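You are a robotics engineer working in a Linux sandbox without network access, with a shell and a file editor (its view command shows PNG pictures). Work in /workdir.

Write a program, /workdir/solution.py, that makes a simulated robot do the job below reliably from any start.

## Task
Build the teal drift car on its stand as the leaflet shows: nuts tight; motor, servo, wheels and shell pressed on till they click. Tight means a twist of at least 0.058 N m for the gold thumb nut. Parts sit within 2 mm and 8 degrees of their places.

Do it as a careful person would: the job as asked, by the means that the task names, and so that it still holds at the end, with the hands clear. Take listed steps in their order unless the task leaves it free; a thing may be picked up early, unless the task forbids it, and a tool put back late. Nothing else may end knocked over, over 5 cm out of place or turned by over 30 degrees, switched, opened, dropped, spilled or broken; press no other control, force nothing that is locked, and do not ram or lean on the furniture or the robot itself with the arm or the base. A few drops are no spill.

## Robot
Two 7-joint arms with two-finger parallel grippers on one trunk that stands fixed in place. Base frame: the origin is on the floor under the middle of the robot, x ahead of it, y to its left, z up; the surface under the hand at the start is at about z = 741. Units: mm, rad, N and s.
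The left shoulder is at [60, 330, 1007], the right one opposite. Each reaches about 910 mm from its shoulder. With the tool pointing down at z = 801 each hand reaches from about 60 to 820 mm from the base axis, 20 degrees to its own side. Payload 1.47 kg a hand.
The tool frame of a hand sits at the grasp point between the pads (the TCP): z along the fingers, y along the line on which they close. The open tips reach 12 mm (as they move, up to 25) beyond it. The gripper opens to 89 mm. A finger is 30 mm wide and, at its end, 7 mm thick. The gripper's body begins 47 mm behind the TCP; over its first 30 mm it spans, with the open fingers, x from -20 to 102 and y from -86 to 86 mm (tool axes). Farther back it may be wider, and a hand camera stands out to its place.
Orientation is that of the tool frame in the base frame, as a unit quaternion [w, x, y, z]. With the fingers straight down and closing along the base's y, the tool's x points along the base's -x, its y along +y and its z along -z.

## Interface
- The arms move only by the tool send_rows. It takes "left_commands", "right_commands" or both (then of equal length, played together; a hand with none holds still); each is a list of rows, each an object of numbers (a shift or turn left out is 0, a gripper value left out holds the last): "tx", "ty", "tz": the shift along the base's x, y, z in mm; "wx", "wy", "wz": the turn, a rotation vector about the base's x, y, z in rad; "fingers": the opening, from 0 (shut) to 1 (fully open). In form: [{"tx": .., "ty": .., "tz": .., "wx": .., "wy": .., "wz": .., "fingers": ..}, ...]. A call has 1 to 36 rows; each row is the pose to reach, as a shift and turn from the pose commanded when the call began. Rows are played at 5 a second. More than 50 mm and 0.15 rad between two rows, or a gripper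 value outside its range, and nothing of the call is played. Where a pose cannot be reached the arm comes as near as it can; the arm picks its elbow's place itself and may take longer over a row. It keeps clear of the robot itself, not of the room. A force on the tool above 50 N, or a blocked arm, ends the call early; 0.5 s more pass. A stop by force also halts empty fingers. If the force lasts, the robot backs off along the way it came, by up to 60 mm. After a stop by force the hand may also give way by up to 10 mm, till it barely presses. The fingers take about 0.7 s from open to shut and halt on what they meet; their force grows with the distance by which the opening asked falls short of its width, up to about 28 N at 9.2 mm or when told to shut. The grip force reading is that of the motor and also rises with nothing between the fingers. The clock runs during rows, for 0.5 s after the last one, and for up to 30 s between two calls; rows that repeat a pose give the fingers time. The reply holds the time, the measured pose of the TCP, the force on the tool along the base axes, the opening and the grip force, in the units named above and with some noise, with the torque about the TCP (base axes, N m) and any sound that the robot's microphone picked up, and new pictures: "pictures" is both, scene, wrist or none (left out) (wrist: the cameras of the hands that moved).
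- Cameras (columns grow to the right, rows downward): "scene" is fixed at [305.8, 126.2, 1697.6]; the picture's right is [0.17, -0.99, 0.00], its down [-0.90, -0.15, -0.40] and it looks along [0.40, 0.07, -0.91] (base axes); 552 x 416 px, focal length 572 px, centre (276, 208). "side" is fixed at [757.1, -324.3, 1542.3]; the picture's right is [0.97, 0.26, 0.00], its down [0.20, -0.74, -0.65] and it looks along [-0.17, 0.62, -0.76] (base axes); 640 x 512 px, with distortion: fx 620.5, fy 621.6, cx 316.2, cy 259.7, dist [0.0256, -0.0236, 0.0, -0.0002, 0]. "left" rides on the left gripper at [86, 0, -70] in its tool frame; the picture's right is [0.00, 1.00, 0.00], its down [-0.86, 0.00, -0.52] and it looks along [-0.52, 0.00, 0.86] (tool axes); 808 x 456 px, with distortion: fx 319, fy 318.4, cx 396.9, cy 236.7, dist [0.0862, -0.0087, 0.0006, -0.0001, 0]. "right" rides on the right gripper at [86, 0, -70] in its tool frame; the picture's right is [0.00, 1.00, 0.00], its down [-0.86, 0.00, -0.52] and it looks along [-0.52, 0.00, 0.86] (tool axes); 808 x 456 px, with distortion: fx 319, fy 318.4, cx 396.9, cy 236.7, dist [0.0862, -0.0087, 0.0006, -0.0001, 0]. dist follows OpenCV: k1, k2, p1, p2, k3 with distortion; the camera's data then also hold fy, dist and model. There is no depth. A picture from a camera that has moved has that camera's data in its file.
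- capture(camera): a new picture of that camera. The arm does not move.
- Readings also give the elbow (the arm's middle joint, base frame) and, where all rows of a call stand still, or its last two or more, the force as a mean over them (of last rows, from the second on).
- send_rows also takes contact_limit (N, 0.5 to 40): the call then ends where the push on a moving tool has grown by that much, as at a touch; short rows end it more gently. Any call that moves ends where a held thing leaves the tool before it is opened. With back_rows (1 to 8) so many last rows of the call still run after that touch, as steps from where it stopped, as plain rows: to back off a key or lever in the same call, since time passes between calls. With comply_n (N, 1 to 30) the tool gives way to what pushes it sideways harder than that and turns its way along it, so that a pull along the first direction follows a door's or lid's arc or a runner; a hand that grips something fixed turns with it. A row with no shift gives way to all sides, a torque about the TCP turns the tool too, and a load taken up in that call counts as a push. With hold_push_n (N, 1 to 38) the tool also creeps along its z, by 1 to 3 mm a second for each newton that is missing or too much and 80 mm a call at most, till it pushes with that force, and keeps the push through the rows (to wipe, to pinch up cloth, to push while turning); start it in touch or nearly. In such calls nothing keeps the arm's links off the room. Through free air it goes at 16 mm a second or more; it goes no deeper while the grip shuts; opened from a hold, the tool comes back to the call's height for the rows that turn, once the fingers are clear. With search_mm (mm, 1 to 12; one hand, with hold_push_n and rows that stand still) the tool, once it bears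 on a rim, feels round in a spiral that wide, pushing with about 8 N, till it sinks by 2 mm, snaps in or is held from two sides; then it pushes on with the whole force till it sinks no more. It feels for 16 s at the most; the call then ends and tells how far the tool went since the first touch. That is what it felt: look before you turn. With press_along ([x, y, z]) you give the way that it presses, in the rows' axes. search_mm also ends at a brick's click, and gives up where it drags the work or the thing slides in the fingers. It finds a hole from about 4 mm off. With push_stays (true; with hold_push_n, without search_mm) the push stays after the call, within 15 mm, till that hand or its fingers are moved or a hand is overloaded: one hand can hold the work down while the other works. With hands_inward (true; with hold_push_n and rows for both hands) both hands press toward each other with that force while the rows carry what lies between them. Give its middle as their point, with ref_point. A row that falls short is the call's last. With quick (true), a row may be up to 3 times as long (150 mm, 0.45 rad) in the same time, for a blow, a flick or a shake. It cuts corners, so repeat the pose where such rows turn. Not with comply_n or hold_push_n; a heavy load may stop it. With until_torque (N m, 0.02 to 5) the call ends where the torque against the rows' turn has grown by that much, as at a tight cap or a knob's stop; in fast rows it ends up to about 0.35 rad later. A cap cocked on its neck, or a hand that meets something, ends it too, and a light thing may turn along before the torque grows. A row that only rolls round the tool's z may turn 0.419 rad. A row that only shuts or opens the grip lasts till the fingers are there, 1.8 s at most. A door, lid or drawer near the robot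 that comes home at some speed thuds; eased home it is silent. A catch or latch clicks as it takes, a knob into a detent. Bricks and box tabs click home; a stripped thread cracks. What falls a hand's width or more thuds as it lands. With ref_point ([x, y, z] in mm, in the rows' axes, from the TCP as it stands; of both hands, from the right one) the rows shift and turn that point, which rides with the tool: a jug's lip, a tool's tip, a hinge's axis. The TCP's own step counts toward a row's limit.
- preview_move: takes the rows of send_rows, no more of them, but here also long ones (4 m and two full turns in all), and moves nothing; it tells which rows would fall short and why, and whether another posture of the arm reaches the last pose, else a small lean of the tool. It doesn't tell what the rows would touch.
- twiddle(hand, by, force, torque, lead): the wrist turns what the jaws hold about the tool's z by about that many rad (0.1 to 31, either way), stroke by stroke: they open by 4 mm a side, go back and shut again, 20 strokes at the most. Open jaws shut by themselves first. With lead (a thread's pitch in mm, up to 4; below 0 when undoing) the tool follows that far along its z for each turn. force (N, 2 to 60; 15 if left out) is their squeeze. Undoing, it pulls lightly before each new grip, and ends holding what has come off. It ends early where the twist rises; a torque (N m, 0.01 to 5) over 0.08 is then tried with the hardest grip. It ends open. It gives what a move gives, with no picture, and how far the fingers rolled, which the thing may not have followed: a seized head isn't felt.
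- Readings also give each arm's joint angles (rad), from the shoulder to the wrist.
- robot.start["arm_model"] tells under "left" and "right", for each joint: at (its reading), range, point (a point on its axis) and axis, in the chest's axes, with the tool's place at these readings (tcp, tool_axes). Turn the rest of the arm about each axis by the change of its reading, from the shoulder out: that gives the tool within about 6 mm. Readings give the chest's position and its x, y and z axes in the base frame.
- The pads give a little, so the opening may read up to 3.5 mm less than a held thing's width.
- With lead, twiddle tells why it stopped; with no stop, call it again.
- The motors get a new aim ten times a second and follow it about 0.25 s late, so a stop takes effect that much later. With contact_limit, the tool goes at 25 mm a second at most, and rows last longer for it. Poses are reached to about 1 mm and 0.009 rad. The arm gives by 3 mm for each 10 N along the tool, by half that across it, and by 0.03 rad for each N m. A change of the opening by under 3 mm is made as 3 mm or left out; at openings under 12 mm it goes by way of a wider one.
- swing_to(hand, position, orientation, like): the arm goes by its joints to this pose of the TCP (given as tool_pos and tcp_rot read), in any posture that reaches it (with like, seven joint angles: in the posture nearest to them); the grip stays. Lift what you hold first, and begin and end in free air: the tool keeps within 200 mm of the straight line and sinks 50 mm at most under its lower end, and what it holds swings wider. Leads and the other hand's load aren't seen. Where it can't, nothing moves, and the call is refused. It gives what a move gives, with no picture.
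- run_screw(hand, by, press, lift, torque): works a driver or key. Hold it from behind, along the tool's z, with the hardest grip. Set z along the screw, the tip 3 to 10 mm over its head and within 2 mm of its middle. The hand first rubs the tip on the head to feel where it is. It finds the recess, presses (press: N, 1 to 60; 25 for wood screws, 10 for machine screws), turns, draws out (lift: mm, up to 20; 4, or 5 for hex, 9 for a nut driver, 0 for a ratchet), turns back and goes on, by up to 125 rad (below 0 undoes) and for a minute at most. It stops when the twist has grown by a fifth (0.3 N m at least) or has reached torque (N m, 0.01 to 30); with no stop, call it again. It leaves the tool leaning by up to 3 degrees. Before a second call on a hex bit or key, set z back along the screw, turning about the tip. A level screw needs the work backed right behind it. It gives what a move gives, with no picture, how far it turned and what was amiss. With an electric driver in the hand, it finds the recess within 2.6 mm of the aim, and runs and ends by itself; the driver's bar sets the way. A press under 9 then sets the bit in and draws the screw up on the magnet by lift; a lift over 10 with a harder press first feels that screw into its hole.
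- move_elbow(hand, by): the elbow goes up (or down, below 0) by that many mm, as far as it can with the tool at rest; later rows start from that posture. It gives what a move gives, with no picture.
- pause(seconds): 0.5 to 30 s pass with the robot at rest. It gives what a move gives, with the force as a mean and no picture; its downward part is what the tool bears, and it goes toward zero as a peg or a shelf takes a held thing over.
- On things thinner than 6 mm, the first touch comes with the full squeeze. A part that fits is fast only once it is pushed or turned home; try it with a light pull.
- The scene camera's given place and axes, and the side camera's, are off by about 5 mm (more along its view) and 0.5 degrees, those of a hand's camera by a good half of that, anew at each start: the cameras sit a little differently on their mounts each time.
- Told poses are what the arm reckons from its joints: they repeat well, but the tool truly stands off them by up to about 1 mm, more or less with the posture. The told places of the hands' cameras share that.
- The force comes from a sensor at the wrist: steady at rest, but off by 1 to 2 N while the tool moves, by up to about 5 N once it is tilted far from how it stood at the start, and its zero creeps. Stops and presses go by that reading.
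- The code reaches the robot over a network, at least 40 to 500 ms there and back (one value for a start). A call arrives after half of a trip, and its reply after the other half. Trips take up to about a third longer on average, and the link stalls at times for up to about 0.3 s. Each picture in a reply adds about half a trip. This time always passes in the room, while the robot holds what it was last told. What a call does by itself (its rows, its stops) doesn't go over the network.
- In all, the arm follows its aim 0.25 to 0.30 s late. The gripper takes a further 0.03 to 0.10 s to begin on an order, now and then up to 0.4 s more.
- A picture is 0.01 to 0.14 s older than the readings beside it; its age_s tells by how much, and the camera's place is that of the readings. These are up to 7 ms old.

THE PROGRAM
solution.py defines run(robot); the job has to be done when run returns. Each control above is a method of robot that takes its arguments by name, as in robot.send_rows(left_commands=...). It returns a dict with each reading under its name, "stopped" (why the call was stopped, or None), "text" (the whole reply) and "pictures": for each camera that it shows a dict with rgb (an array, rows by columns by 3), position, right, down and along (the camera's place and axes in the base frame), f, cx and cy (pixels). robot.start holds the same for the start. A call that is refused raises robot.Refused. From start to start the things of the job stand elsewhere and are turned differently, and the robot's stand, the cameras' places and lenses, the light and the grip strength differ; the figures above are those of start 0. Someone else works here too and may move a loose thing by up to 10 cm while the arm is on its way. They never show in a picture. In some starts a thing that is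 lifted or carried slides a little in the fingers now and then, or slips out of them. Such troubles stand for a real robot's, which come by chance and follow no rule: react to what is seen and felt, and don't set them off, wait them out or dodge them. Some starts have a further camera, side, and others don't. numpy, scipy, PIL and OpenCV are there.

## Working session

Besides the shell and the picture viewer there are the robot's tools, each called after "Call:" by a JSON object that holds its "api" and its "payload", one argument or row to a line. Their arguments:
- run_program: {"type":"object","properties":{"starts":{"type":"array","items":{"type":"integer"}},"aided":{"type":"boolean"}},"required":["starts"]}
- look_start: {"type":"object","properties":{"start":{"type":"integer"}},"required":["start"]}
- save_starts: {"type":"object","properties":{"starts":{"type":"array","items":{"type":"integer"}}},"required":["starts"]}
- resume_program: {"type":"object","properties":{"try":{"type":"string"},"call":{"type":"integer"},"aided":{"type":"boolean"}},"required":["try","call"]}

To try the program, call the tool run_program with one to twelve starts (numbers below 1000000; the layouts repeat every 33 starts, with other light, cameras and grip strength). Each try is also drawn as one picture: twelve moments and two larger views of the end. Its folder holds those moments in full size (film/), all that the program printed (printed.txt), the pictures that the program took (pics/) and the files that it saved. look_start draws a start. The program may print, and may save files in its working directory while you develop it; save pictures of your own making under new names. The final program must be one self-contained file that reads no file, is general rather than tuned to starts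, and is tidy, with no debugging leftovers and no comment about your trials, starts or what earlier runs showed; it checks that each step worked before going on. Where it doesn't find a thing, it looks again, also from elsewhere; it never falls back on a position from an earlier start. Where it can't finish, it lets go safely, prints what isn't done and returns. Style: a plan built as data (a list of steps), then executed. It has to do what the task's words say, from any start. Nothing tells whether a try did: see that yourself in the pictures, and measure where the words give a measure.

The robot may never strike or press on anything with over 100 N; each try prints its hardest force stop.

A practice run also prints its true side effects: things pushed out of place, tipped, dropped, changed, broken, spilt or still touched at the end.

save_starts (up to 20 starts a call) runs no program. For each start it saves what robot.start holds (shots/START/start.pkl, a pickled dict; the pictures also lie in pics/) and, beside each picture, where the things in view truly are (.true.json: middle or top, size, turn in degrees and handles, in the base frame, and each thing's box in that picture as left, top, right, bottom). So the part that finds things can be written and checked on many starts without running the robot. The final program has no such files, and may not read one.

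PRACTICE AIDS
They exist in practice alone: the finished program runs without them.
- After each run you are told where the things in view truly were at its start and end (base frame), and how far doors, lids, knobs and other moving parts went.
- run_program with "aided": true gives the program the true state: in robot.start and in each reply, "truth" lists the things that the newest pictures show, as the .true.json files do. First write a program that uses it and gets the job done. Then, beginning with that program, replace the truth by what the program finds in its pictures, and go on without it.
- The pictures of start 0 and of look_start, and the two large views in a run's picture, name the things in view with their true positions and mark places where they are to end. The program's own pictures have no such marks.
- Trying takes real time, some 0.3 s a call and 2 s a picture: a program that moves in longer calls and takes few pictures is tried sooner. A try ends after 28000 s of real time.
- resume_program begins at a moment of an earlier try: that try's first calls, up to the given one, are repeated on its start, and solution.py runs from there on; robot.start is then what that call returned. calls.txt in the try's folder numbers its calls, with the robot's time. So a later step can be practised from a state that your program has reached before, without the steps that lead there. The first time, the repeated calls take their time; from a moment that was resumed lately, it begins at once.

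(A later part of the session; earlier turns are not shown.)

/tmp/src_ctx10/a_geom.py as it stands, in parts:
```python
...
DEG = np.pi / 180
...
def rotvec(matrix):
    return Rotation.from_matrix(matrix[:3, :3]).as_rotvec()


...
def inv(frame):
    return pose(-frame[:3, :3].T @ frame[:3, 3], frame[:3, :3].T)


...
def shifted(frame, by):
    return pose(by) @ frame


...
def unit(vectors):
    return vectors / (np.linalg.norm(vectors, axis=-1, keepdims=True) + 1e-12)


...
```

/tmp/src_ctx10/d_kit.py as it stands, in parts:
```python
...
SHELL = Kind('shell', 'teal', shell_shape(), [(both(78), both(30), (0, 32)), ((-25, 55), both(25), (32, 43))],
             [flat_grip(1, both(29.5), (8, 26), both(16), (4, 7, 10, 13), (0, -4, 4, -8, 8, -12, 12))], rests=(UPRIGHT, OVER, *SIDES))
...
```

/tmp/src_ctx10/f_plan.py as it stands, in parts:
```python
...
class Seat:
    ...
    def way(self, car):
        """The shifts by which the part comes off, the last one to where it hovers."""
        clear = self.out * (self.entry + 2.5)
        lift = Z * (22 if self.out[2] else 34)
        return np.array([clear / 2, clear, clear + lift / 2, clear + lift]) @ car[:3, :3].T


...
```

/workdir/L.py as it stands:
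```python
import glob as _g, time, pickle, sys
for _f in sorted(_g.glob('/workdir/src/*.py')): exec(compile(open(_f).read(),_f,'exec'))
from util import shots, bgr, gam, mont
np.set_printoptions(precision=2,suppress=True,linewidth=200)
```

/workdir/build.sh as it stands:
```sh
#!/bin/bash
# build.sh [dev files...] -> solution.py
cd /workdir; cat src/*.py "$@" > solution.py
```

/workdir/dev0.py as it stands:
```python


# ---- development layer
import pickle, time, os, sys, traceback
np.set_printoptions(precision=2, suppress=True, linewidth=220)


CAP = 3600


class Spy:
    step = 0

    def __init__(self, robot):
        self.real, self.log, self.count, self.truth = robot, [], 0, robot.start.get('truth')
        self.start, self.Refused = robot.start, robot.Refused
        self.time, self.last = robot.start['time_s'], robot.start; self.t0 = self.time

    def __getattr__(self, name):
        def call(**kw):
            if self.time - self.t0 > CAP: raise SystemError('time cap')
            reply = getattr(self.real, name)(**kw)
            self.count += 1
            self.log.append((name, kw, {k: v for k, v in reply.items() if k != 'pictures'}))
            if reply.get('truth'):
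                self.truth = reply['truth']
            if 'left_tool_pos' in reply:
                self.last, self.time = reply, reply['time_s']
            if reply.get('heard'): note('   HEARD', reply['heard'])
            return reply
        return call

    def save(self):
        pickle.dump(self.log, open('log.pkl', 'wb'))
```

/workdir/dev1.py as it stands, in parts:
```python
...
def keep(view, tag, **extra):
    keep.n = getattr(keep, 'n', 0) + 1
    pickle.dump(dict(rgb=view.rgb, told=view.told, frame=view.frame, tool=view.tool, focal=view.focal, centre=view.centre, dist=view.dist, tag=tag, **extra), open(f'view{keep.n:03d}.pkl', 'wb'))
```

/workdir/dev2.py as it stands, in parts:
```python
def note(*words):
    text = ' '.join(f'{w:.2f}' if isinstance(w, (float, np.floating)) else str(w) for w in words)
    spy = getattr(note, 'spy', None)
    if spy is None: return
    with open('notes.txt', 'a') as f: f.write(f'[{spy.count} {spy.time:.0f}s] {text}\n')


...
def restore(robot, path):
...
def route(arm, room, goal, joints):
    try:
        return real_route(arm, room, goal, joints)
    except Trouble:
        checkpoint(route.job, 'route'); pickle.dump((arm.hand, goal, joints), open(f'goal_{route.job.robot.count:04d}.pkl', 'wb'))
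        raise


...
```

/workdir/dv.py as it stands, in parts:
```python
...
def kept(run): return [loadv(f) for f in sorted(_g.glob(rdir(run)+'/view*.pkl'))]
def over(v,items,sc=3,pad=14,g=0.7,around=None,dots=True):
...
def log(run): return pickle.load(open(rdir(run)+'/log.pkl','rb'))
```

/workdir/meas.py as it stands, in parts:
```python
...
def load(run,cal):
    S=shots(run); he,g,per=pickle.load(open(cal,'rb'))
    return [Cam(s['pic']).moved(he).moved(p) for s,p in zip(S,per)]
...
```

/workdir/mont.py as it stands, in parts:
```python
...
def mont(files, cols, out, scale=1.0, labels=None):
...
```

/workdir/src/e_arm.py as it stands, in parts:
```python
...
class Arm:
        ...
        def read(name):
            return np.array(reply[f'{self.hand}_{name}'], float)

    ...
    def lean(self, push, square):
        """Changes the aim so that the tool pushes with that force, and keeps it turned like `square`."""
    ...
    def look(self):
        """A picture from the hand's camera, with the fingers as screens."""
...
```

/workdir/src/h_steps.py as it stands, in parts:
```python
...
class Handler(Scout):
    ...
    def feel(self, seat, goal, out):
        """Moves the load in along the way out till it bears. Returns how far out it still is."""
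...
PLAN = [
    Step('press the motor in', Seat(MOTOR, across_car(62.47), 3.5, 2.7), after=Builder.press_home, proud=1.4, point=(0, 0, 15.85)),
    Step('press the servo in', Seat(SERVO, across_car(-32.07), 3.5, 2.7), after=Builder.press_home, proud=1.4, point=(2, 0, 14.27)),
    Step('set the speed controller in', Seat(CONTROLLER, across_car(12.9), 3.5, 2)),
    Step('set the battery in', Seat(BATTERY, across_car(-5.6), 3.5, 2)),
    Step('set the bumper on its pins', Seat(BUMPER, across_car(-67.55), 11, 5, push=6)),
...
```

View /workdir/runs/032_start190/film.png

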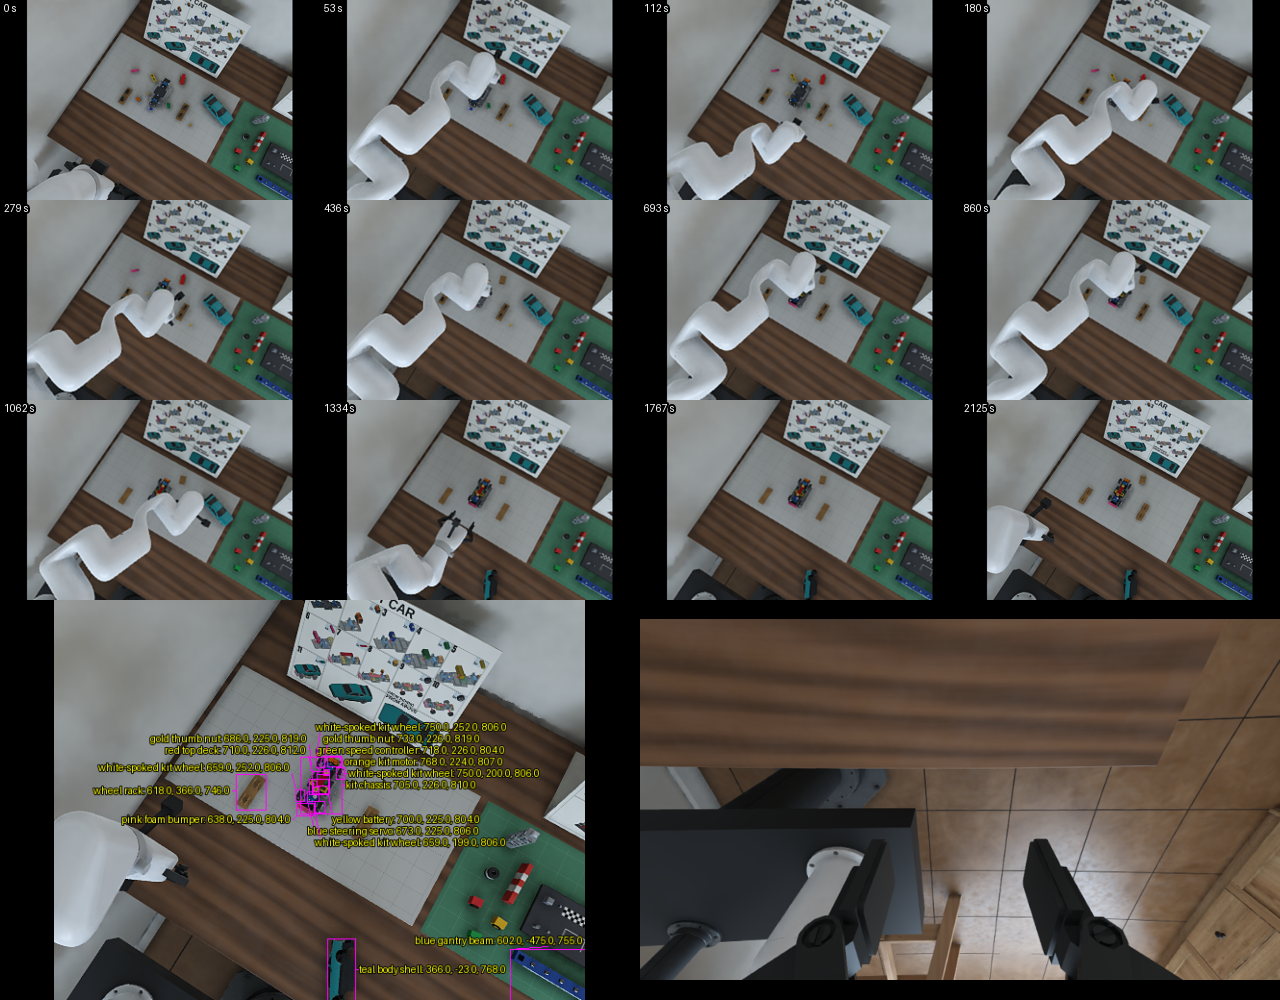

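```bash
cd /workdir && cat > /tmp/i3.py <<'E'
exec(open('dv.py').read())
V=kept('runs/032_start190')
S=[v for v in V if getattr(v,'kind','')=='shell']
ims=[over(v,[(SHELL.shape,v.at)],sc=1,pad=800) for v in S[-3:]]
R=[v for v in V if v.tag=='round']
print(len(R),[v.file[-7:-4] for v in R[:9]])
ims+=[gam(v.rgb[:,:,::-1],0.7) for v in R[:7]]
mont([cv2.resize(i,None,fx=.8,fy=.8,interpolation=cv2.INTER_AREA) for i in ims],2,'v/m.png')
L=log('runs/032_start190')
for k in range(508,527):
    a,b,r=L[k]; print(k+1,a,r.get('left_tool_pos') if k>513 else r.get('right_tool_pos'),r.get('left_wrist_force'),r.get('left_gripper_width'),r.get('right_gripper_width'),r.get('heard'),(r.get('stopped') or '')[:80])
E
python3 /tmp/i3.py
```

```text
56 ['089', '090', '091', '092', '093', '094', '095', '096', '115']
509 swing_to [543.4, -12.8, 824.0] [-0.3, -0.2, 0.0] 30.2 55.4 None 
510 swing_to [467.5, -45.9, 814.5] [-0.2, 0.0, 0.0] 30.2 55.4 None 
511 capture None None None None None 
512 send_rows [470.7, -37.8, 777.6] [0.1, 0.0, -0.3] 30.2 55.4 None 
513 send_rows [470.3, -37.1, 771.7] [-0.1, -0.2, 0.0] 30.2 55.4 None stopped in row 5 (right hand): the force on the tool changed by as much as was a
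514 send_rows [470.2, -37.2, 771.7] [-0.2, -0.2, 0.0] 30.2 67.0 None 
515 send_rows [400.2, 375.5, 999.7] [-0.2, -0.1, -0.2] 30.2 67.0 None 
516 swing_to [400.2, 375.5, 999.7] [-0.2, 0.0, -0.2] 30.2 67.0 None 
517 send_rows [400.2, 375.6, 999.7] [-0.3, -0.3, -0.2] 71.6 67.0 None 
518 swing_to [474.9, -34.9, 812.8] [-0.2, -0.8, 0.4] 71.6 67.0 None 
519 capture None None None None None 
520 send_rows [472.9, -33.5, 783.7] [0.0, -0.1, 0.0] 71.6 67.0 None 
521 capture None None None None None 
522 send_rows [472.8, -32.5, 772.0] [-0.1, -0.3, 0.3] 71.6 67.0 None 
523 send_rows [472.9, -32.5, 772.7] [-0.4, -0.2, 0.6] 55.4 67.0 None 
524 send_rows [473.6, -34.3, 816.9] [0.1, -0.3, -0.3] 55.1 67.0 None 
525 swing_to [474.5, -34.7, 873.8] [-0.1, -0.1, 0.0] 49.0 67.0 None stopped (left hand): the held thing left the tool; the commanded pose is now the
526 send_rows [474.4, -34.7, 873.5] [0.0, -0.3, -0.2] 88.9 67.0 None 
527 swing_to [527.2, 365.6, 912.3] [-0.1, -0.3, 0.1] 88.9 67.0 None 
```

View /workdir/v/m.png

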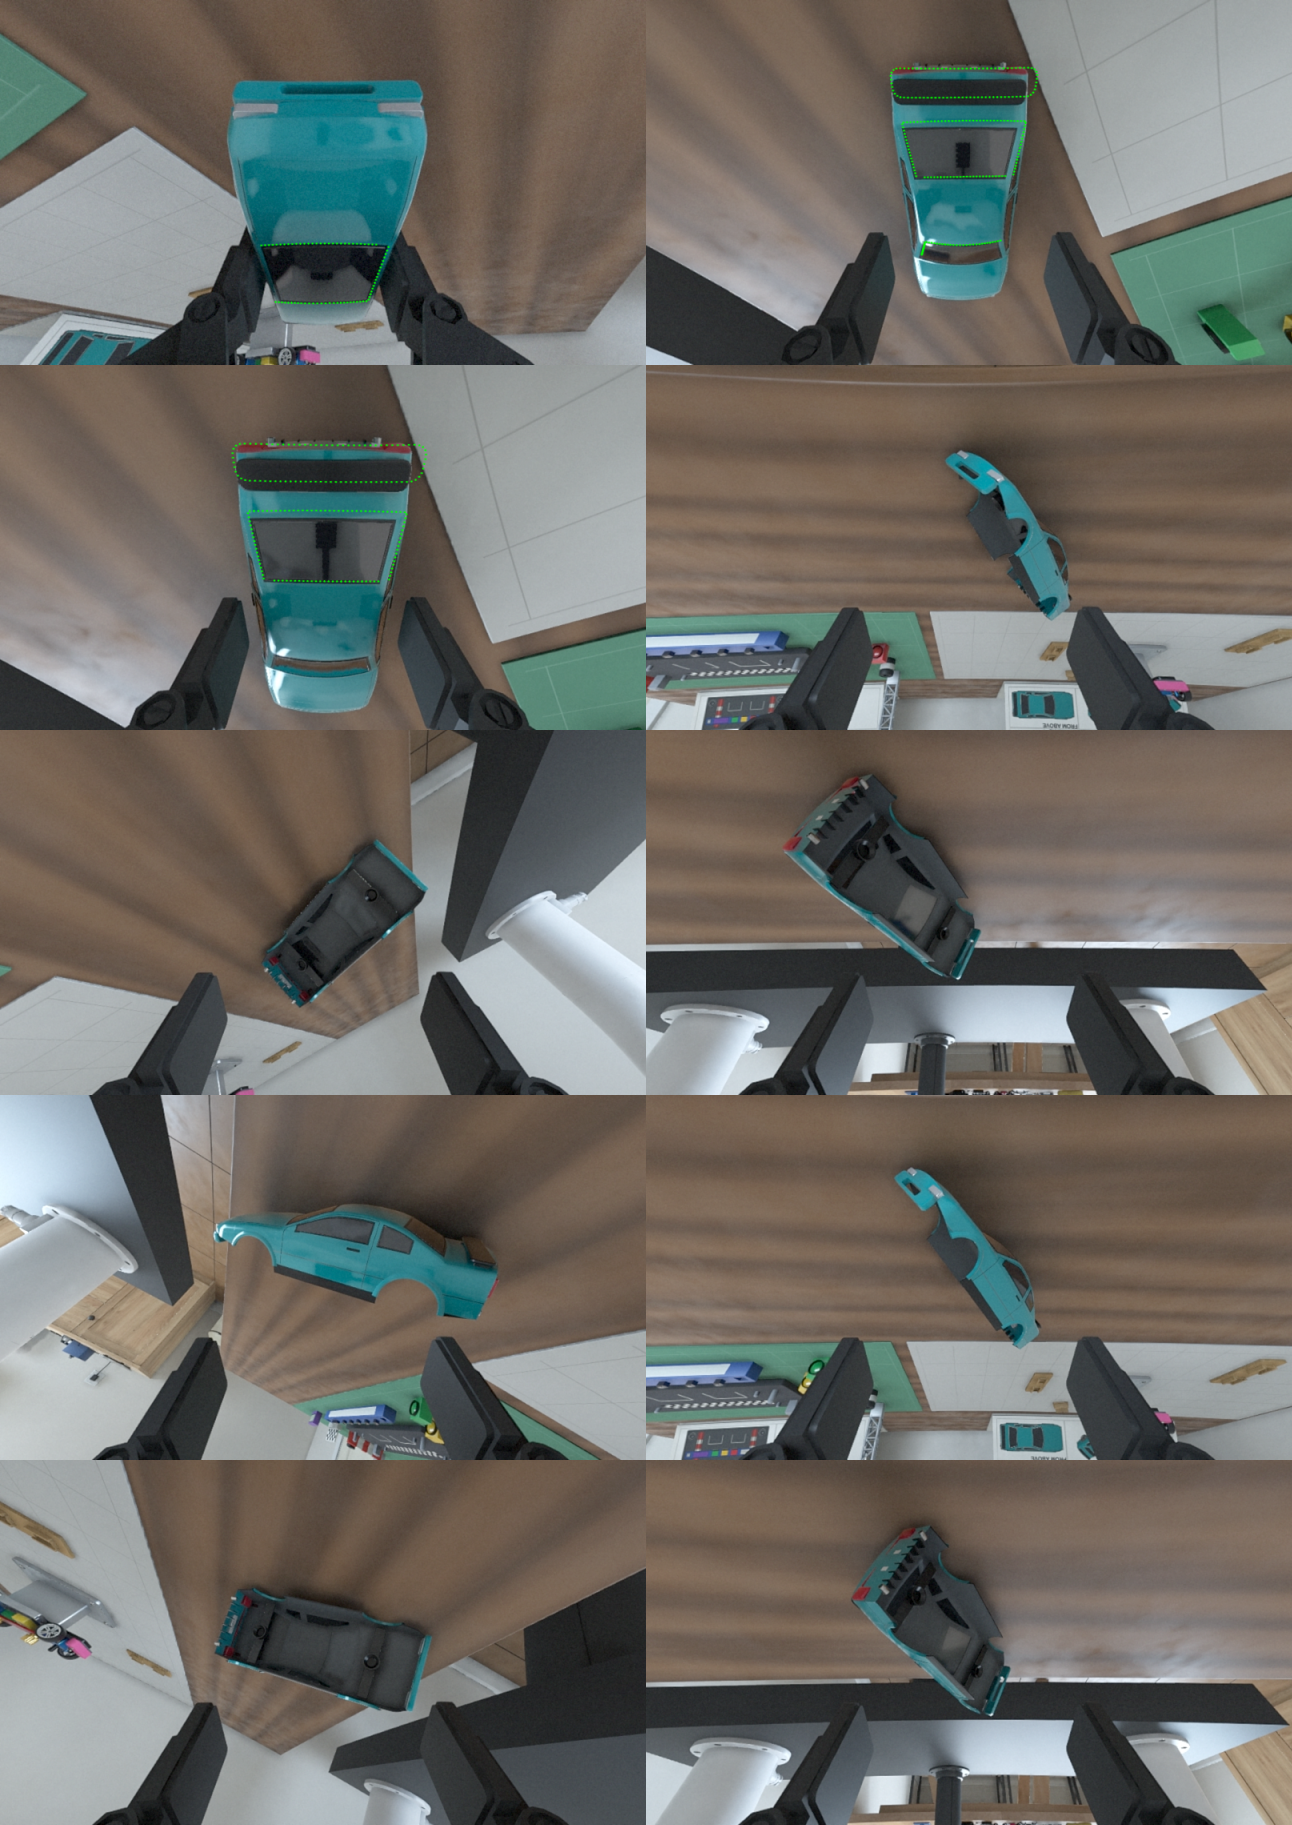

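```bash
cd /workdir && sed -n '/== press the front right/,/== press the rear right/p' runs/032_start185/notes.txt | cut -c1-150; sed -n '/== press the shell on/,$p' runs/032_start186/notes.txt | cut -c1-190 | head -50
```

```text
[365 979s] == press the front right wheel on
[365 979s]  take wheel left at [658.99 314.9  757.89] cost 1.8 axis 0 off -12 depth 4.5 tilt 0 open +12
[368 987s]   shows 0.58
[368 987s]   hover [-0.08  0.14 -0.26 -0.01  0.11  0.07]
[370 991s]   near [-0.44 -0.02 -0.08  0.   -0.13  0.  ] 0.87
[370 991s]   shows 0.60
[371 994s]   down [ 0.08  0.22  0.17  0.29  0.12 -0.35] [ 0.  -0.2  0.1] None
[377 1002s]   held [-0.18 -0.01 -0.54] [ 0.   -0.1   0.12] 0.67 24.90
[377 1002s]   car [ 0.11 -0.29  0.14  0.05 -0.03  1.47] 0.67
[379 1005s]   held [-0.2  -0.   -0.54] [-0.   -0.24  0.13] 0.68 24.90
[379 1005s]   car [ 0.1  -0.29 -0.01  0.01 -0.04  1.55] 0.66
[383 1013s]   felt [-0.01  1.31  0.11] [0.5 4.8 0.4] []
[384 1015s]   push 8 [-0.11  1.11  0.11] [0.9 6.8 0.4] []
[385 1016s]   push 12 [-0.21  1.01  0.11] [-0.2 11.5  2.9] []
[386 1018s]   push 16 [-0.31  0.61  0.01] [-0.8 15.1  3.7] []
[387 1020s]   push 20 [-0.11 -1.29 -0.59] [ 1.7 16.1  2.5] []
[388 1021s]    HEARD snap
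[388 1021s]   push 24 [-0.01 -3.59 -0.29] [-0.3 21.   4.2] ['snap']
[389 1024s]   eased [ 0.09 -2.79 -0.39] [ 1.   3.  -0.3] ['snap']
[390 1025s]    HEARD pop
[390 1025s]   eased [-0.01 -1.49 -0.79] [ 0.2  1.9 -0.1] ['snap', 'pop']
[391 1028s] TROUBLE the wheel does not click
[394 1032s]   held [-0.14 -0.02 -2.06] [ 0.   -0.46 -0.03] 0.51 24.90
[394 1032s]   car [-0.04 -0.08 -0.06 -0.02  0.01  1.41] 0.65
[396 1035s]   held [-0.07  0.19 -1.91] [-0.   -0.17  0.07] 0.51 24.90
[396 1035s]   car [-0.09 -0.13  0.18 -0.01 -0.07  1.39] 0.65
[398 1040s]   felt [0.27 1.59 0.05] [-0.8  2.9  1. ] []
[399 1042s]   push 8 [-0.03  1.19  0.35] [-0.7  7.3  2.6] []
[400 1044s]   push 12 [-0.23  0.19  1.15] [-1.6 10.9  3.9] []
[401 1045s]    HEARD snap
[401 1045s]   push 16 [-0.13 -3.11  1.75] [ 1.9 10.9  1.7] ['snap']
[402 1047s]   eased [-0.03 -2.81  1.75] [ 0.4  3.  -0.2] ['snap']
[403 1049s]    HEARD pop
[403 1049s]   eased [ 0.67 -1.21  1.45] [-1.1  1.   1.6] ['snap', 'pop']
[404 1052s] TROUBLE the wheel does not click
[409 1059s]   held [ 0.01 -0.15 -0.94] [-0.    0.27  0.06] 0.53 24.90
[411 1065s]   laid [-0.11  0.03 -2.27 -0.15  0.17 -0.31] [0.7 0.1 0.2] stop
[413 1069s]  take wheel left at [549.97 285.12 753.5 ] cost 1.3 axis 0 off -12 depth 6.0 tilt 0 open +12
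[416 1073s]   shows 0.40
[416 1073s]   options [np.float64(0.59)]
[416 1073s]   hover [ 0.16  0.01  2.66 -0.01  9.8   0.  ]
[418 1076s]   near [ 0.02  0.01  0.79  0.01 -6.22 -0.  ] 0.99
[418 1076s]   shows 0.67
[419 1079s]   down [-0.4   0.07 -0.13  0.15 -0.42  0.18] [ 0.1  0.  -0.1] None
[425 1088s]   held [ 0.05  0.09 -1.4 ] [0.   0.21 0.5 ] 0.68 24.90
[425 1088s]   car [ 0.06  0.03  0.22 -0.    0.04 -1.33] 0.69
[427 1091s]   held [ 0.05  0.08 -1.43] [-0.    0.09  0.54] 0.68 24.90
[427 1091s]   car [-0.15  0.05  0.04 -0.02  0.07 -1.3 ] 0.63
[429 1096s]   felt [ 0.17  0.59 -0.1 ] [-0.6  2.5  0.1] []
[430 1097s]   push 8 [-0.63 -0.11 -0.3 ] [-0.5  7.   1.8] []
[431 1099s]   push 12 [-0.83 -0.51 -0.3 ] [-1.2 11.   2.9] []
[432 1101s]   push 16 [-0.93 -0.71 -0.4 ] [ 0.5 13.5  3. ] []
[433 1102s]    HEARD snap
[433 1102s]   push 20 [-1.03 -3.81 -0.7 ] [ 0.5 16.   2.8] ['snap']
[434 1105s]   eased [-0.93 -3.61 -0.7 ] [ 0.6  2.7 -0.6] ['snap']
[435 1106s]   eased [-0.63 -3.21 -0.7 ] [-0.1  0.2 -0.5] ['snap']
[438 1110s]   car [-0.22 -0.07  0.01  0.02  0.04  0.14] 0.67
[438 1110s]   inspect [-0.07  0.49 -0.32] 0.32 0.20 0.91 0.67
[438 1110s] == press the rear right wheel on
[514 1122s] == press the shell on
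[514 1122s]  take shell left at [547.51 159.52 761.59] cost 0.6 axis 1 off -0 depth 13.0 tilt 0 open +12
[519 1130s]   shows 0.47
[519 1130s]   options [np.float64(0.47), np.float64(0.06)]
[519 1130s]   hover [-0.15  0.12  0.18  0.08  0.33 -0.02]
[520 1132s] TROUBLE the hand met something
[534 1152s] stock shell(546,158,762) rack(606,-20,746) rack(673,315,746) rest(770,25,747) MISSING []
[534 1152s]  take shell left at [545.79 157.84 761.65] cost 0.6 axis 1 off -0 depth 13.0 tilt 0 open +12
[538 1164s]   shows 0.48
[538 1164s]   options [np.float64(0.47), np.float64(0.08)]
[538 1164s]   hover [-0.4   0.02  0.46 -0.05  0.22  0.25]
[539 1166s] TROUBLE the hand met something
[553 1187s] stock shell(544,156,762) rack(606,-20,746) rack(673,315,745) rest(770,24,747) MISSING []
[553 1187s]  take shell left at [544.31 156.06 761.6 ] cost 0.6 axis 1 off -0 depth 13.0 tilt 0 open +12
[557 1200s]   shows 0.49
[557 1200s]   options [np.float64(0.48), np.float64(0.07)]
[557 1200s]   hover [-0.18 -0.02  0.23  0.09  0.19  0.07]
[558 1202s] TROUBLE the hand met something
[572 1222s] stock shell(543,154,762) rack(606,-20,746) rack(673,315,745) rest(770,25,747) MISSING []
[572 1222s]  take shell left at [543.03 154.5  761.54] cost 0.6 axis 1 off -0 depth 13.0 tilt 0 open +12
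[576 1235s]   shows 0.36
[576 1235s]   options [np.float64(0.36), np.float64(0.12)]
[576 1235s]   hover [-0.14 -0.02  0.19  0.04  0.27  0.04]
[578 1238s]   near [ 0.45 -0.4   0.   -0.    0.    0.77] 0.09
[578 1238s]   shows 0.31
[579 1240s]   down [-0.51 -0.03 -0.26 -0.31  0.11  0.03] [-0.1  0.2 -0.2] None
[581 1245s]   NOWAY no clear way for the arm [ 0.36  0.32 -0.01  2.2   0.01  0.61  2.71] [ 0.33  0.63  0.    1.46 -0.    1.05  0.33]
[587 1254s]   held [ 0.03 -0.03 -0.97] [ 0.03  0.14 -0.18] -0.04 56.00
[587 1254s]   car [ 0.29 -0.28 -0.02 -0.    0.01 -0.48] 0.76
[589 1256s]   held [ 0.    0.14 -1.72] [ 0.04  0.29 -0.15] -0.04 61.20
[589 1256s]   car [ 0.05  0.   -0.   -0.    0.   -0.29] 0.91
[592 1262s]   felt [ 0.05  0.41 11.89] [ 2.6 -0.1  4.2] []
[595 1267s]   felt [ 0.85  0.35 10.49] [1.8 0.1 3.7] []
[598 1272s]   felt [ 0.75  0.27 12.09] [1.  0.1 4. ] []
[601 1276s]   felt [ 0.41 -0.59 11.59] [ 1.6 -1.2  3.9] []
[604 1282s]   felt [ 0.39  0.21 11.89] [1.3 0.2 4. ] []
[607 1287s]   felt [ 0.55 -0.11  8.99] [1.7 0.  3.9] []
[608 1288s]   push 8 [-0.05  0.19  6.49] [ 2.9 -1.1  4.3] []
[609 1289s]   push 12 [-0.55 -0.01  2.69] [ 0.7 -0.6  7.7] []
[610 1291s]    HEARD snap
[610 1291s]   push 16 [-0.75  0.29  0.89] [ 0.4 -0.2 12.9] ['snap']
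[611 1293s]   eased [-0.95  0.29  1.29] [ 0.9 -0.2  1.1] ['snap']
[612 1294s]   eased [-0.05  0.09  1.99] [-0.1 -0.2 -0.7] ['snap']
[615 1297s]   car [0. 0. 0. 0. 0. 0.] 0.00
[615 1297s]   inspect [-0.17 -0.24 -0.08] 0.26 0.50 0.94 0.60
[617 1303s] END cpu 67.54 wall 2094.09 MB 305
```

```bash
cd /workdir && sed -n 130,482p src/f_plan.py
```

```text
        axes = np.array([np.cross(side * across, along), side * across, along]).T
        middle = grip.face.mean(0) + slide * np.eye(3)[length.argmax()]
        face = (grip.face - middle) @ axes
        sideways, deep = 15 - abs(face[:, 0] - offset[:, None]), depth[:, None] - PAD_SETBACK - face[:, 2]
        share = np.mean(np.clip(np.minimum(sideways, deep) + 0.5, 0, 1) * np.clip((sideways + deep - 1) / 2, 0, 1), 1)
        for k in np.flatnonzero(((share > 0.3) | (share * grip.area > 45)) & (abs(slide) < length.max() / 2)):
            poses.append(pose(middle + axes @ [offset[k], 0, depth[k] - tip_depth(grip.width)], axes))
            costs.append(3 * (1 - share[k]) + 0.05 * (abs(offset[k]) + abs(slide)))
    return np.array(poses), np.array(costs)


def hand_costs(obstacles, spans, passed, least):
    """What it costs to bring the hand through each row of poses: infinite where it has less room than `least`."""
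    gaps = np.full(len(passed), 4.0)
    for k in range(passed.shape[1]):
        index = np.flatnonzero(gaps > least)
        gaps[index] = np.minimum(gaps[index], obstacles.clearance(spans, passed[index, k], 4))
    return np.where(gaps > least, 1.6 * ((4 - gaps) / 3.5) ** 3, np.inf)


def sight_costs(obstacles, tools, targets):
    """What it costs that something stands between the hand's camera and what it is to look at."""
    eyes = (tools @ CAMERA)[:, :3, 3]
    points = targets[:, None] + np.linspace(0.2, 0.8, 9)[:, None] * (eyes - targets)[:, None]
    return 1.5 * np.clip(1 - obstacles.distance(points).min((1, 2)) / 12, 0, 1)


def arm_costs(arm, room, tools, hovers):
    """What it costs the arm to be at each tool pose and its hover, and its posture at the hover."""
    costs, postures, furniture = np.full(len(tools), np.inf), np.zeros((len(tools), 7)), room.furniture()
    in_reach = np.ones(len(tools), bool)
    for swivel in (0, -0.4, 0.4, -0.8, 0.8, -1.2):
        index = np.flatnonzero(in_reach & (costs > abs(swivel) + 0.2))
        if not len(index):
            break
        down, there = arm.model.solve(tools[index], arm.model.seeds(tools[index], swivel))
        up, above = arm.model.solve(hovers[index], down, 6)
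        gap = np.minimum(arm.model.gaps(down, furniture), arm.model.gaps(up, furniture)).min(1)
        bend = np.minimum(down[:, 3], up[:, 3])
        cost = (abs(swivel) + np.clip(1 - (gap - 14) / 10, 0, 1) + 4 * np.maximum(abs(down[:, 6]) - 2.7, 0)
                + 3 * np.maximum(0.85 - bend, 0))
        better = there & above & (gap > 14) & (cost < costs[index])
        costs[index[better]], postures[index[better]], in_reach[index] = cost[better], up[better], bend > STRAIGHT
    return costs, postures


def stances(arm, room, thing, frames, grasp_poses, costs, spans, way=None, aside=(0, 0, 0), window=0.5, least=0.3):
    """The stances for a thing at one of these poses and in one of these grasps, down to `window` behind the best.

    `way` holds the shifts by which the thing leaves a seat. Without it the thing is on the table, and leaves
    upward, then back along the tool and `aside`.
    """
    if not len(grasp_poses):
        return []
    tools = (frames[None] @ grasp_poses[:, None]).reshape(-1, 4, 4)
    tilt = np.arccos(np.clip(-tools[:, 2, 2], -1, 1))
    totals = np.broadcast_to(costs.reshape(len(grasp_poses), -1), (len(grasp_poses), len(frames))).ravel()
    totals = totals + np.where(tilt < 95 * DEG, 1.2 * tilt + 1.5 * tilt ** 2, np.inf)
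    for off in (inv(missed) @ tools for missed in room.missed if way is None):
        totals += 2 * (np.linalg.norm(off[:, :3, 3], axis=1) < 20) * (off[:, [0, 1, 2], [0, 1, 2]].min(1) > 0.93)
    order, obstacles, found = np.argsort(totals)[:np.isfinite(totals).sum()], room.obstacles(thing), []
    for index in np.split(order, range(300, len(order), 300)):
        if not len(index) or totals[index[0]] > min([stance.cost for stance in found], default=np.inf) + window:
            break
        passed, carried = (np.repeat(at[:, None], 4 if way is None else len(way) + 1, 1)
                           for at in (tools[index], frames[index % len(frames)]))
        back = unit(Z * 0.3 + aside - tools[index, None, :3, 2])
        for poses in (passed, carried):
            poses[:, 1:, :3, 3] += Z * 12 + back * [[0], [16], [HOVER - 12]] if way is None else way
        totals[index] += hand_costs(obstacles, spans, passed, least + 0.5 * (way is None))
        if way is None:
            totals[index] += hand_costs(obstacles, thing.kind.spans, carried[:, 2:], 0.5)
        index, passed = index[np.isfinite(totals[index])], passed[np.isfinite(totals[index])]
        extra, postures = arm_costs(arm, room, passed[:, 0], passed[:, -1])
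        if way is None:
            extra += sight_costs(obstacles, passed[:, 1], frames[index % len(frames), :3] @ [*thing.kind.middle, 1])
        found += [Stance(arm, frames[k % len(frames)], grasp_poses[k // len(frames)], path, joints, totals[k] + more)
                  for k, path, joints, more in zip(index, passed, postures, extra) if np.isfinite(more)]
    return sorted(found, key=lambda stance: stance.cost)


def cheapest_grasps(found):
    """The different grasps among these stances, each with its least cost."""
    best = {}
    for stance in found:
        best.setdefault(stance.grasp.tobytes(), stance)
    return np.array([s.grasp for s in best.values()]).reshape(-1, 4, 4), np.array([s.cost for s in best.values()])


def route(arm, room, goal, joints):
    """Poses and postures to swing through so that the arm, the hand and its load keep clear."""
    obstacles, furniture = room.obstacles(), room.furniture()
    spans = hand_spans(min(arm.width, arm.opening), max(arm.width, arm.opening))

    def gaps(tools):
        gap = obstacles.clearance(spans, tools)
        return np.minimum(gap, obstacles.clearance(arm.load.kind.spans, tools @ arm.load.held)) if arm.load else gap

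    def raised(frame, posture):
        inward = unit((arm.model.shoulder - frame[:3, 3]) * [1, 1, 0])
        frames = [shifted(frame, up * Z + back * inward) for up, back in ((25, 0), (55, 0), (40, 15), (120, 30))]
        high = pose((480, 0.55 * arm.model.shoulder[1], room.level + 250), frame[:3, :3])
        frames = np.array(frames + [high, pose(high[:3, 3], FINGERS_DOWN)])
        postures, there = arm.model.solve(frames, np.vstack([[posture] * 5, arm.model.seeds(frames[5:], 0)]), 25)
        return list(zip(frames[there], postures[there]))

    def risk(start, stop):
        """Zero where the swing has all the room wanted, which is less near the two ends of the way."""
        postures = np.linspace(start, stop, 30)
        tools = arm.model.forward(postures)[0]
        if not (arm.model.gaps(postures, furniture) > link_gaps).all():
            return np.inf
        wanted = (end_gaps - 2 + 0.3 * np.linalg.norm(tools[:, None, :3, 3] - ends[:, :3, 3], axis=2)).min(1)
        room_left = gaps(tools)
        if (room_left < min(end_gaps.min() - 2, 1.5)).any():
            return np.inf
        return max((np.minimum(wanted, 16) - room_left).max(), 0)

    nodes = [(arm.tool, arm.joints), (goal, joints)]
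    ends, end_postures = (np.array(column) for column in zip(*nodes))
    end_gaps, link_gaps = gaps(ends), np.minimum(arm.model.gaps(end_postures, furniture).min(0) - 4, 10)
    nodes += raised(*nodes[0]) + raised(*nodes[1])
    queue, done = [(0, [0], True)], set()
    while queue:
        length, path, checked = heapq.heappop(queue)
        here = path[-1]
        if here in done or np.isinf(length):
            continue
        if not checked:
            heapq.heappush(queue, (length + risk(nodes[path[-2]][1], nodes[here][1]), path, True))
            continue
        if here == 1:
            return [nodes[k] for k in path[1:]]
        done.add(here)
        for k in set(range(len(nodes))) - done:
            rise = abs(nodes[k][0][2, 3] - nodes[here][0][2, 3])
            cost = 0.4 + abs(nodes[k][1] - nodes[here][1]).max() + rise / 100
            heapq.heappush(queue, (length + cost, path + [k], False))
    raise NoWay('no clear way for the arm')


@dataclass(eq=False)
class Seat:
    """Where a part goes, in the car's frame. The part first meets it `entry` mm out, and has found its way in
    once it is less than `caught` mm out; the fingers bring it to `short` mm out. Then the grasps to consider,
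    and the force to feel the way in with."""
    kind: Kind
    frame: np.ndarray
    entry: float
    caught: float
    short: float = 0
    out: np.ndarray = field(default_factory=lambda: Z)
    grips: int = 1
    pitches: tuple = tuple(range(-50, 51, 10))
    offsets: tuple = (0, -3, 3, -6, 6, -9, 9)
    push: float = 5

    def way(self, car):
        """The shifts by which the part comes off, the last one to where it hovers."""
        clear = self.out * (self.entry + 2.5)
        lift = Z * (22 if self.out[2] else 34)
        return np.array([clear / 2, clear, clear + lift / 2, clear + lift]) @ car[:3, :3].T


def seat_stances(arm, room, thing, seat, grasp_poses, costs, width, window=0.5, least=0.3):
    frames = room.car @ shifted(seat.frame, seat.out * seat.short) @ thing.kind.turns()
    return stances(arm, room, thing, frames, grasp_poses, costs, hand_spans(width, width + 5), seat.way(room.car),
                   window=window, least=least)


def press_stances(arm, room, thing, point):
    """The ways to bring the tips of the shut fingers down on a point of a seated thing, best first."""
    choices = np.array(list(itertools.product((0, -8, 8, -16, 16), range(0, 360, 15), (0, -3, 3, -6, 6))))
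    poses = np.array([pose(point, rot(X * tilt * DEG) @ rot(Z * yaw * DEG) @ FINGERS_DOWN) @ pose((offset, 0, 0.5 - tip_depth(0)))
                      for tilt, yaw, offset in choices])
    return stances(arm, room, thing, thing.frame[None], poses, abs(choices) @ (1 / 12, 0, 1 / 12), hand_spans(0, 0),
                   np.outer((6, 12, 25), Z))


def screw_stances(arm, room, nut, seat):
    """The ways to turn a nut on its seat, best first, each with how far the hand may roll to either side."""
    grip, rolls, found = replace(NUT.grips[0], depths=(4.5,)), np.arange(-15, 16) / 10, []
    opening, obstacles = grip.width + 8, room.obstacles(nut)
    for stance in seat_stances(arm, room, nut, seat, *grasps(NUT, grip, (0,), (0,)), grip.width, 2):
        tools = np.array([stance.path[0] @ pose(turn=Z * roll) for roll in rolls])
        wrist = stance.joints[6] + rolls * np.sign(arm.model.axes[6] @ arm.model.tool[:3, 2])
        blocked = ((obstacles.clearance(hand_spans(grip.width, opening), tools) < 0.5) | (abs(rolls) > 1.45)
                   | (abs(wrist) > arm.model.limits[6, 1] - 0.15))
        found.append((replace(stance, opening=opening),
                      rolls[blocked & (rolls < 0)].max() + 0.1, rolls[blocked & (rolls > 0)].min() - 0.1))
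    return sorted(found, key=lambda way: 0.2 * way[0].cost - np.log(max(way[2] - way[1], 0.01)))


def take_stances(arm, room, thing, grip, grasp_poses, costs, window=0.5):
    """The ways to take a thing where it lies by one of these grasps, best first."""
    leans = np.array(grip.leans) * DEG
    pivot = pose(Z * (tip_depth(grip.width) - np.mean(grip.depths)))
    rolls = np.array([pivot @ pose(turn=X * lean) @ inv(pivot) for lean in leans])
    grasp_poses, costs = (grasp_poses[:, None] @ rolls).reshape(-1, 4, 4), (costs[:, None] + 8 * abs(leans)).ravel()
    found = []
    for (spare, penalty), aside in itertools.product(((12, 0), (6, 0.7)), room.ways_out(thing)):
        opening = min(grip.width + spare, WIDEST)
        options = stances(arm, room, thing, thing.frame @ thing.kind.turns(), grasp_poses,
                          costs + penalty + 0.3 * aside.any(), hand_spans(grip.width, opening), aside=aside, window=window)
        found += [replace(stance, thing=thing, grip=grip, opening=opening) for stance in options]
    return sorted(found, key=lambda stance: stance.cost)


def direct_takes(arm, room, things, seat):
    """The ways to take one of these things so that it can go straight on the seat, best first."""
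    found = []
    for grip in seat.kind.grips[:seat.grips]:
        options = seat_stances(arm, room, things[0], seat, *grasps(seat.kind, grip, seat.pitches, seat.offsets),
                               grip.width, 2.5)
        for thing in things if options else ():
            found += take_stances(arm, room, thing, grip, *cheapest_grasps(options))
    return sorted(found, key=lambda stance: stance.cost)


def free_spots(room, thing, shoulder):
    """Places in front of the stand with much room round them and within easy reach of that shoulder, best first."""
    spots = np.array([(x, y, 0) for x in range(430, 700, 15) for y in range(-260, 190, 15)], float)
    spots += [0, room.car[1, 3], room.level + 25]
    size = np.linalg.norm(np.ptp(thing.kind.shape.corners, axis=0)[:2]) / 2
    gaps = room.standing(thing).distance(spots).min(1) - size
    margins = np.array([room.mat_margin(spot) for spot in spots])
    costs = (np.maximum(70 - gaps, 0) / 15 + 0.7 * (margins < 0) + 3 * (abs(margins) < 0.6 * size + 6)
             + np.linalg.norm((spots - thing.middle)[:, :2], axis=1) / 400
             + np.maximum(np.linalg.norm((spots - shoulder)[:, :2], axis=1) - 660, 0) / 10)
    chosen = []
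    for k in np.argsort(costs):
        if gaps[k] > 10 and all(np.linalg.norm(spots[k] - spot) > 60 for spot, _ in chosen):
            chosen.append((spots[k], costs[k]))
    return [(np.array([*spot[:2], room.surface(spot)]), cost) for spot, cost in chosen[:6]]


def laid(kind, rest, place, yaw):
    """The pose of a thing that lies in that way with its middle over the place."""
    turn = rot(Z * yaw) @ rest[:3, :3]
    return pose(place - (turn @ kind.middle) * [1, 1, 0] + Z * (rest[2, 3] - (kind.shape.corners @ turn[2]).min()), turn)


def laid_flat(room, thing):
    """The pose next to a thing's in which it lies flat on the table."""
    rest, frames = thing.rest(), thing.frame @ thing.kind.turns()
    turn = frames[np.argmax(frames[:, 2, :3] @ rest[2, :3]), :3, :3] @ rest[:3, :3].T
    return laid(thing.kind, rest, np.array([*thing.middle[:2], room.surface(thing.middle)]), heading(turn[:, 0]))


def tipping_angle(kind, rest, axis):
    """How far a thing that lies in that way may lean about one of its axes and still settle back."""
    frame = laid(kind, rest, 0 * Z, 0)
    corners = apply(frame, kind.shape.corners)
    foot = corners[corners[:, 2] < 0.3] @ np.cross(Z, frame[:3, axis])
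    return np.arctan2(abs(foot).max(), apply(frame, kind.middle)[2])


def lay_stances(arm, room, thing, rest, grip, grasp_poses, costs, shoulder):
    """The best ways to lay a thing down in that way, with room round it and handy for that shoulder.

    Where the hand would meet the table first, it lets go with the thing leaning or a little short.
    """
    kind, spans, spots = thing.kind, hand_spans(grip.width, grip.width + 8), free_spots(room, thing, shoulder)
    table, releases, found = Boxes([(both(500), both(500), (-99, 0))]), [], []
    for lean in (0, -0.4, 0.4, -0.75, 0.75):
        leaning = rest @ pose(turn=np.eye(3)[grip.axis] * lean * tipping_angle(kind, rest, grip.axis))
        falls = 2 * np.ceil(np.maximum(1 - table.clearance(spans, laid(kind, leaning, 0 * Z, 0) @ grasp_poses), 0) / 2)
        releases += [(bool(lean or fall) + 1.5 * abs(lean) + 0.25 * fall, leaning, fall, falls == fall)
                     for fall in np.unique(falls[falls <= MOST_FALL])]
    for penalty, leaning, fall, chosen in sorted(releases, key=lambda release: release[0]) if spots else ():
        if found and found[0].cost < penalty + costs[chosen].min() + 1:
            continue
        frames = np.array([laid(kind, leaning, place + fall * Z, yaw * DEG) for place, _ in spots for yaw in range(0, 360, 30)])
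        extra = np.repeat([cost for _, cost in spots], 12) + [0.25 * kind.apart(thing.frame, at)[1] for at in frames]
        options = stances(arm, room, thing, frames, grasp_poses[chosen], costs[chosen, None] + extra + penalty, spans, window=0)
        found = sorted(found + [replace(stance, settles=penalty > 0) for stance in options[:1]], key=lambda stance: stance.cost)
    return found


def relocation(arms, room, thing, rest, thorough):
    """The best stances to take a thing where it lies and to lay it in that way where the first arm has it handy."""
    least, best = np.inf, None
    pitches, offsets = (range(-180, 180, 5), range(-14, 15, 2)) if thorough else (range(-180, 180, 10), range(-10, 11, 5))
    for arm, grip in itertools.product(arms, thing.kind.grips):
        penalty = 1.5 * (arm is not arms[0])
        if penalty + 1.5 < least and abs(rest[2, grip.axis]) < 0.5:
            poses, costs = grasps(thing.kind, grip, pitches, offsets, (0, -15, 15))
            lean = 0 if rest is thing.rest() else 0.75 * tipping_angle(thing.kind, rest, grip.axis)
            tilts = np.maximum(np.arccos(np.clip(-poses[:, :3, 2] @ rest[2, :3], -1, 1)) - lean, 0)
            upward = tilts < (80 if lean else 70 if thorough else 60) * DEG
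            takes = take_stances(arm, room, thing, grip, poses[upward], costs[upward] + penalty, 4 if lean else 0.8)
            lays = lay_stances(arm, room, thing, rest, grip, *cheapest_grasps(takes), arms[0].model.shoulder)
            if lays and lays[0].cost < least:
                least, best = lays[0].cost, (next(t for t in takes if np.allclose(t.grasp, lays[0].grasp)), lays[0])
    return best


def shoves(arms, room, thing):
    """The ways to shove a thing to where it has more room, with the back of the shut fingers, best first.
    Each stance's frame has its y along the shove."""
    corners, obstacles, found = apply(thing.frame, thing.kind.shape.corners), room.obstacles(thing), []
    standing = room.standing(thing)
    for yaw in range(0, 360, 20):
        frame = pose(thing.middle, Z * yaw * DEG)
        along, local = frame[:3, 1], apply(inv(frame), corners)
        passed = np.array([shifted(thing.frame, 2 * Z + along * by) for by in np.linspace(0, SHOVE, 6)])
        gaps = obstacles.clearance(thing.kind.spans, passed)
        if gaps.min() < min(gaps[0], 1) - 1.5 or not room.holds(thing.middle + 2 * SHOVE * along):
            continue
        xs, ys, zs = zip(local.min(0), local.max(0))
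        poses, costs = grasps(thing.kind, flat_grip(1, [ys[0] + SHOVE - 6.5] * 2, zs, xs), range(-60, 61, 15), range(-15, 16, 5))
        edge = pose(Y * (ys[0] + SHOVE))
        poses = np.vstack([edge @ pose(turn=X * lean * DEG) @ inv(edge) @ poses @ pose(turn=Z * roll)
                           for lean in (0, -15, 15, -30, 30) for roll in (0, np.pi)])
        way = np.array([-along * (SHOVE + 7) * share + Z * up for share, up in ((0.3, 0), (0.6, 0), (1, 0), (1, 20), (1, HOVER))])
        behind = thing.boxes().clearance(pad_spans(0, 0), pose(way[2]) @ frame @ poses, 2) > 1
        poses, costs = poses[behind], np.tile(costs, 10)[behind]
        costs += 0.1 * (SHOVE - standing.clearance(thing.kind.spans, passed[-1:], SHOVE)) + along[0]
        for arm in arms:
            options = stances(arm, room, thing, frame[None], poses, costs + 1.5 * (arm is not arms[0]), hand_spans(0, 0),
                              way, window=0, least=1)
            found += [replace(stance, thing=thing) for stance in options[:1]]
    return sorted(found, key=lambda stance: stance.cost)


def frees(arms, room, shove):
    """Whether a thing could be taken after that shove."""
    thing, before = shove.thing, shove.thing.frame
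    thing.frame = shifted(before, SHOVE * shove.frame[:3, 1])
    thing.frame = laid_flat(room, thing)
    way = relocation(arms, room, thing, thing.rest(), False)
    thing.frame = before
    return bool(way)


def viewpoints(arm, room, place, size):
    """Poses and postures from which the hand's camera sees a place aslant and from all round, and what they cost."""
    leans = [rot(Y * pitch * DEG) @ rot(X * roll * DEG) for pitch in (-40, -20, 0, 20, 40) for roll in (-25, 0, 25)]
    tools = np.array([pose(place, rot(Z * yaw * DEG) @ lean @ FINGERS_DOWN) @ pose((x, 0, -size / 2 - z))
                      for yaw in range(0, 360, 30) for lean in leans for x, z in ((0, 35), (25, 35), (0, 75))])
    obstacles = room.obstacles()
    tools = tools[(obstacles.clearance(hand_spans(WIDEST, WIDEST), tools) > 12) & (unit((tools @ CAMERA)[:, :3, 3] - place)[:, 2] > 0.45)]
    rays = (tools @ CAMERA)[:, :3, 3] - place
    costs, postures = arm_costs(arm, room, tools, tools)
    costs += (3 * sight_costs(obstacles, tools, np.tile(place, (len(tools), 1))) + np.linalg.norm(rays, axis=1) / 50
              + 6 * abs(unit(rays)[:, 2] - 0.7) + 2 * (1 + tools[:, 2, 2]))
    chosen, total = [], 0
    for _ in range(4):
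        total += costs.min(initial=np.inf)
        if np.isfinite(total):
            chosen.append(costs.argmin())
            costs = costs + 12 * np.maximum(unit(rays) @ unit(rays[chosen[-1]]) - 0.4, 0)
    return total, [(tools[k], postures[k]) for k in sorted(chosen, key=lambda k: postures[k, 6])]
```

```bash
cd /workdir && cat > exp.py <<'E'


def experiment(robot):
    job, k = restore(robot, '/workdir/runs/030_start147/state_0459_over.pkl'); route.job = job
    arm, room, seat = job.left, job.room, PLAN[k].seat
    out = room.car[:3, :3] @ seat.out
    goal = shifted(arm.aim, -seat.way(room.car)[1]); arm.sounds = []
    def shot(tag):
        v = arm.look(); keep(v, tag, kind='wheel', at=v.tool @ arm.load.held, car=room.car)
        note(tag, (arm.tool - goal)[:3, 3], rotvec(arm.tool @ inv(goal)) / DEG, arm.force, arm.torque, arm.sounds)
        for t in robot.truth:
            if 'chassis' in t['name'] or ('wheel' in t['name'] and t['centre'][2] > 790 and t['centre'][1] < 110) or 'stand' in t['name']: note('     ', {a: b for a, b in t.items() if a in ('name', 'centre', 'yaw', 'size', 'foot_top_z')})
    shot('before')
    job.feel(seat, goal, out); shot('felt')
    for push in (8, 12, 16, 20, 24, 26):
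        arm.lean(-unit(out + 0.2 * Z) * push, goal); shot(f'push{push}')
    for push in (12, 4, 0, 0):
        arm.lean(-unit(out + 0.2 * Z) * push, goal); shot(f'ease{push}')
E
./build.sh dev0.py dev1.py dev2.py exp.py && python3 -c "import solution"
```

```text
(no output)
```

Call:
{"api": "resume_program", "payload": {
  "try": "030_start147",
  "call": 459,
  "aided": true
}}

```text
start 147: the program ran to its end; ended at 1005 s after 23 calls; force stops 0; side effects: kit wheel a1 is still touched; picture: runs/033_start147/film.png
truly, at the start (base frame, mm): green speed controller middle [743.0, 428.0, 747.0], turned 60.0 degrees; yellow battery middle [767.0, 245.0, 747.0], turned -103.0 degrees; pink foam bumper middle [771.0, 373.0, 747.0], turned 158.0 degrees; red top deck middle [617.0, 36.0, 754.0], turned -51.0 degrees; orange kit motor middle [734.0, 318.0, 750.0], turned 57.0 degrees; blue steering servo middle [812.0, 123.0, 749.0], turned 173.0 degrees; gold thumb nut middle [726.0, -11.0, 748.0], turned -172.0 degrees; gold thumb nut middle [752.0, 35.0, 748.0], turned -173.0 degrees; white-spoked kit wheel middle [594.0, 253.0, 758.0], turned -30.0 degrees; white-spoked kit wheel middle [632.0, 231.0, 758.0], turned -30.0 degrees; white-spoked kit wheel middle [628.0, -37.0, 758.0], turned 147.0 degrees; white-spoked kit wheel middle [664.0, -61.0, 758.0], turned 147.0 degrees; teal body shell middle [603.0, -168.0, 764.0], turned 116.0 degrees; wheel rack middle [612.0, 242.0, 746.0], turned -120.0 degrees; kit chassis middle [655.0, 125.0, 810.0], turned -90.0 degrees
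truly, at the end (base frame, mm): green speed controller middle [669.0, 125.0, 804.0], turned 89.0 degrees; yellow battery middle [650.0, 125.0, 804.0], turned -91.0 degrees; pink foam bumper middle [588.0, 127.0, 804.0], turned 89.0 degrees; red top deck middle [659.0, 125.0, 812.0], turned -92.0 degrees; orange kit motor middle [718.0, 122.0, 807.0], turned -91.0 degrees; blue steering servo middle [623.0, 126.0, 806.0], turned -91.0 degrees; gold thumb nut middle [683.0, 125.0, 819.0], turned -178.0 degrees; white-spoked kit wheel middle [609.0, 98.0, 806.0], turned -178.0 degrees; white-spoked kit wheel middle [701.0, 151.0, 806.0], turned -1.0 degrees; white-spoked kit wheel middle [610.0, 152.0, 806.0], turned 179.0 degrees; white-spoked kit wheel middle [664.0, -61.0, 758.0], turned -33.0 degrees; teal body shell middle [603.0, -168.0, 764.0], turned 116.0 degrees; kit chassis middle [655.0, 125.0, 810.0], turned -91.0 degrees; deck rest middle [617.0, 36.0, 747.0], turned -51.0 degrees; wheel rack middle [647.0, -49.0, 746.0], turned -123.0 degrees; wheel rack middle [612.0, 242.0, 746.0], turned -120.0 degrees
```

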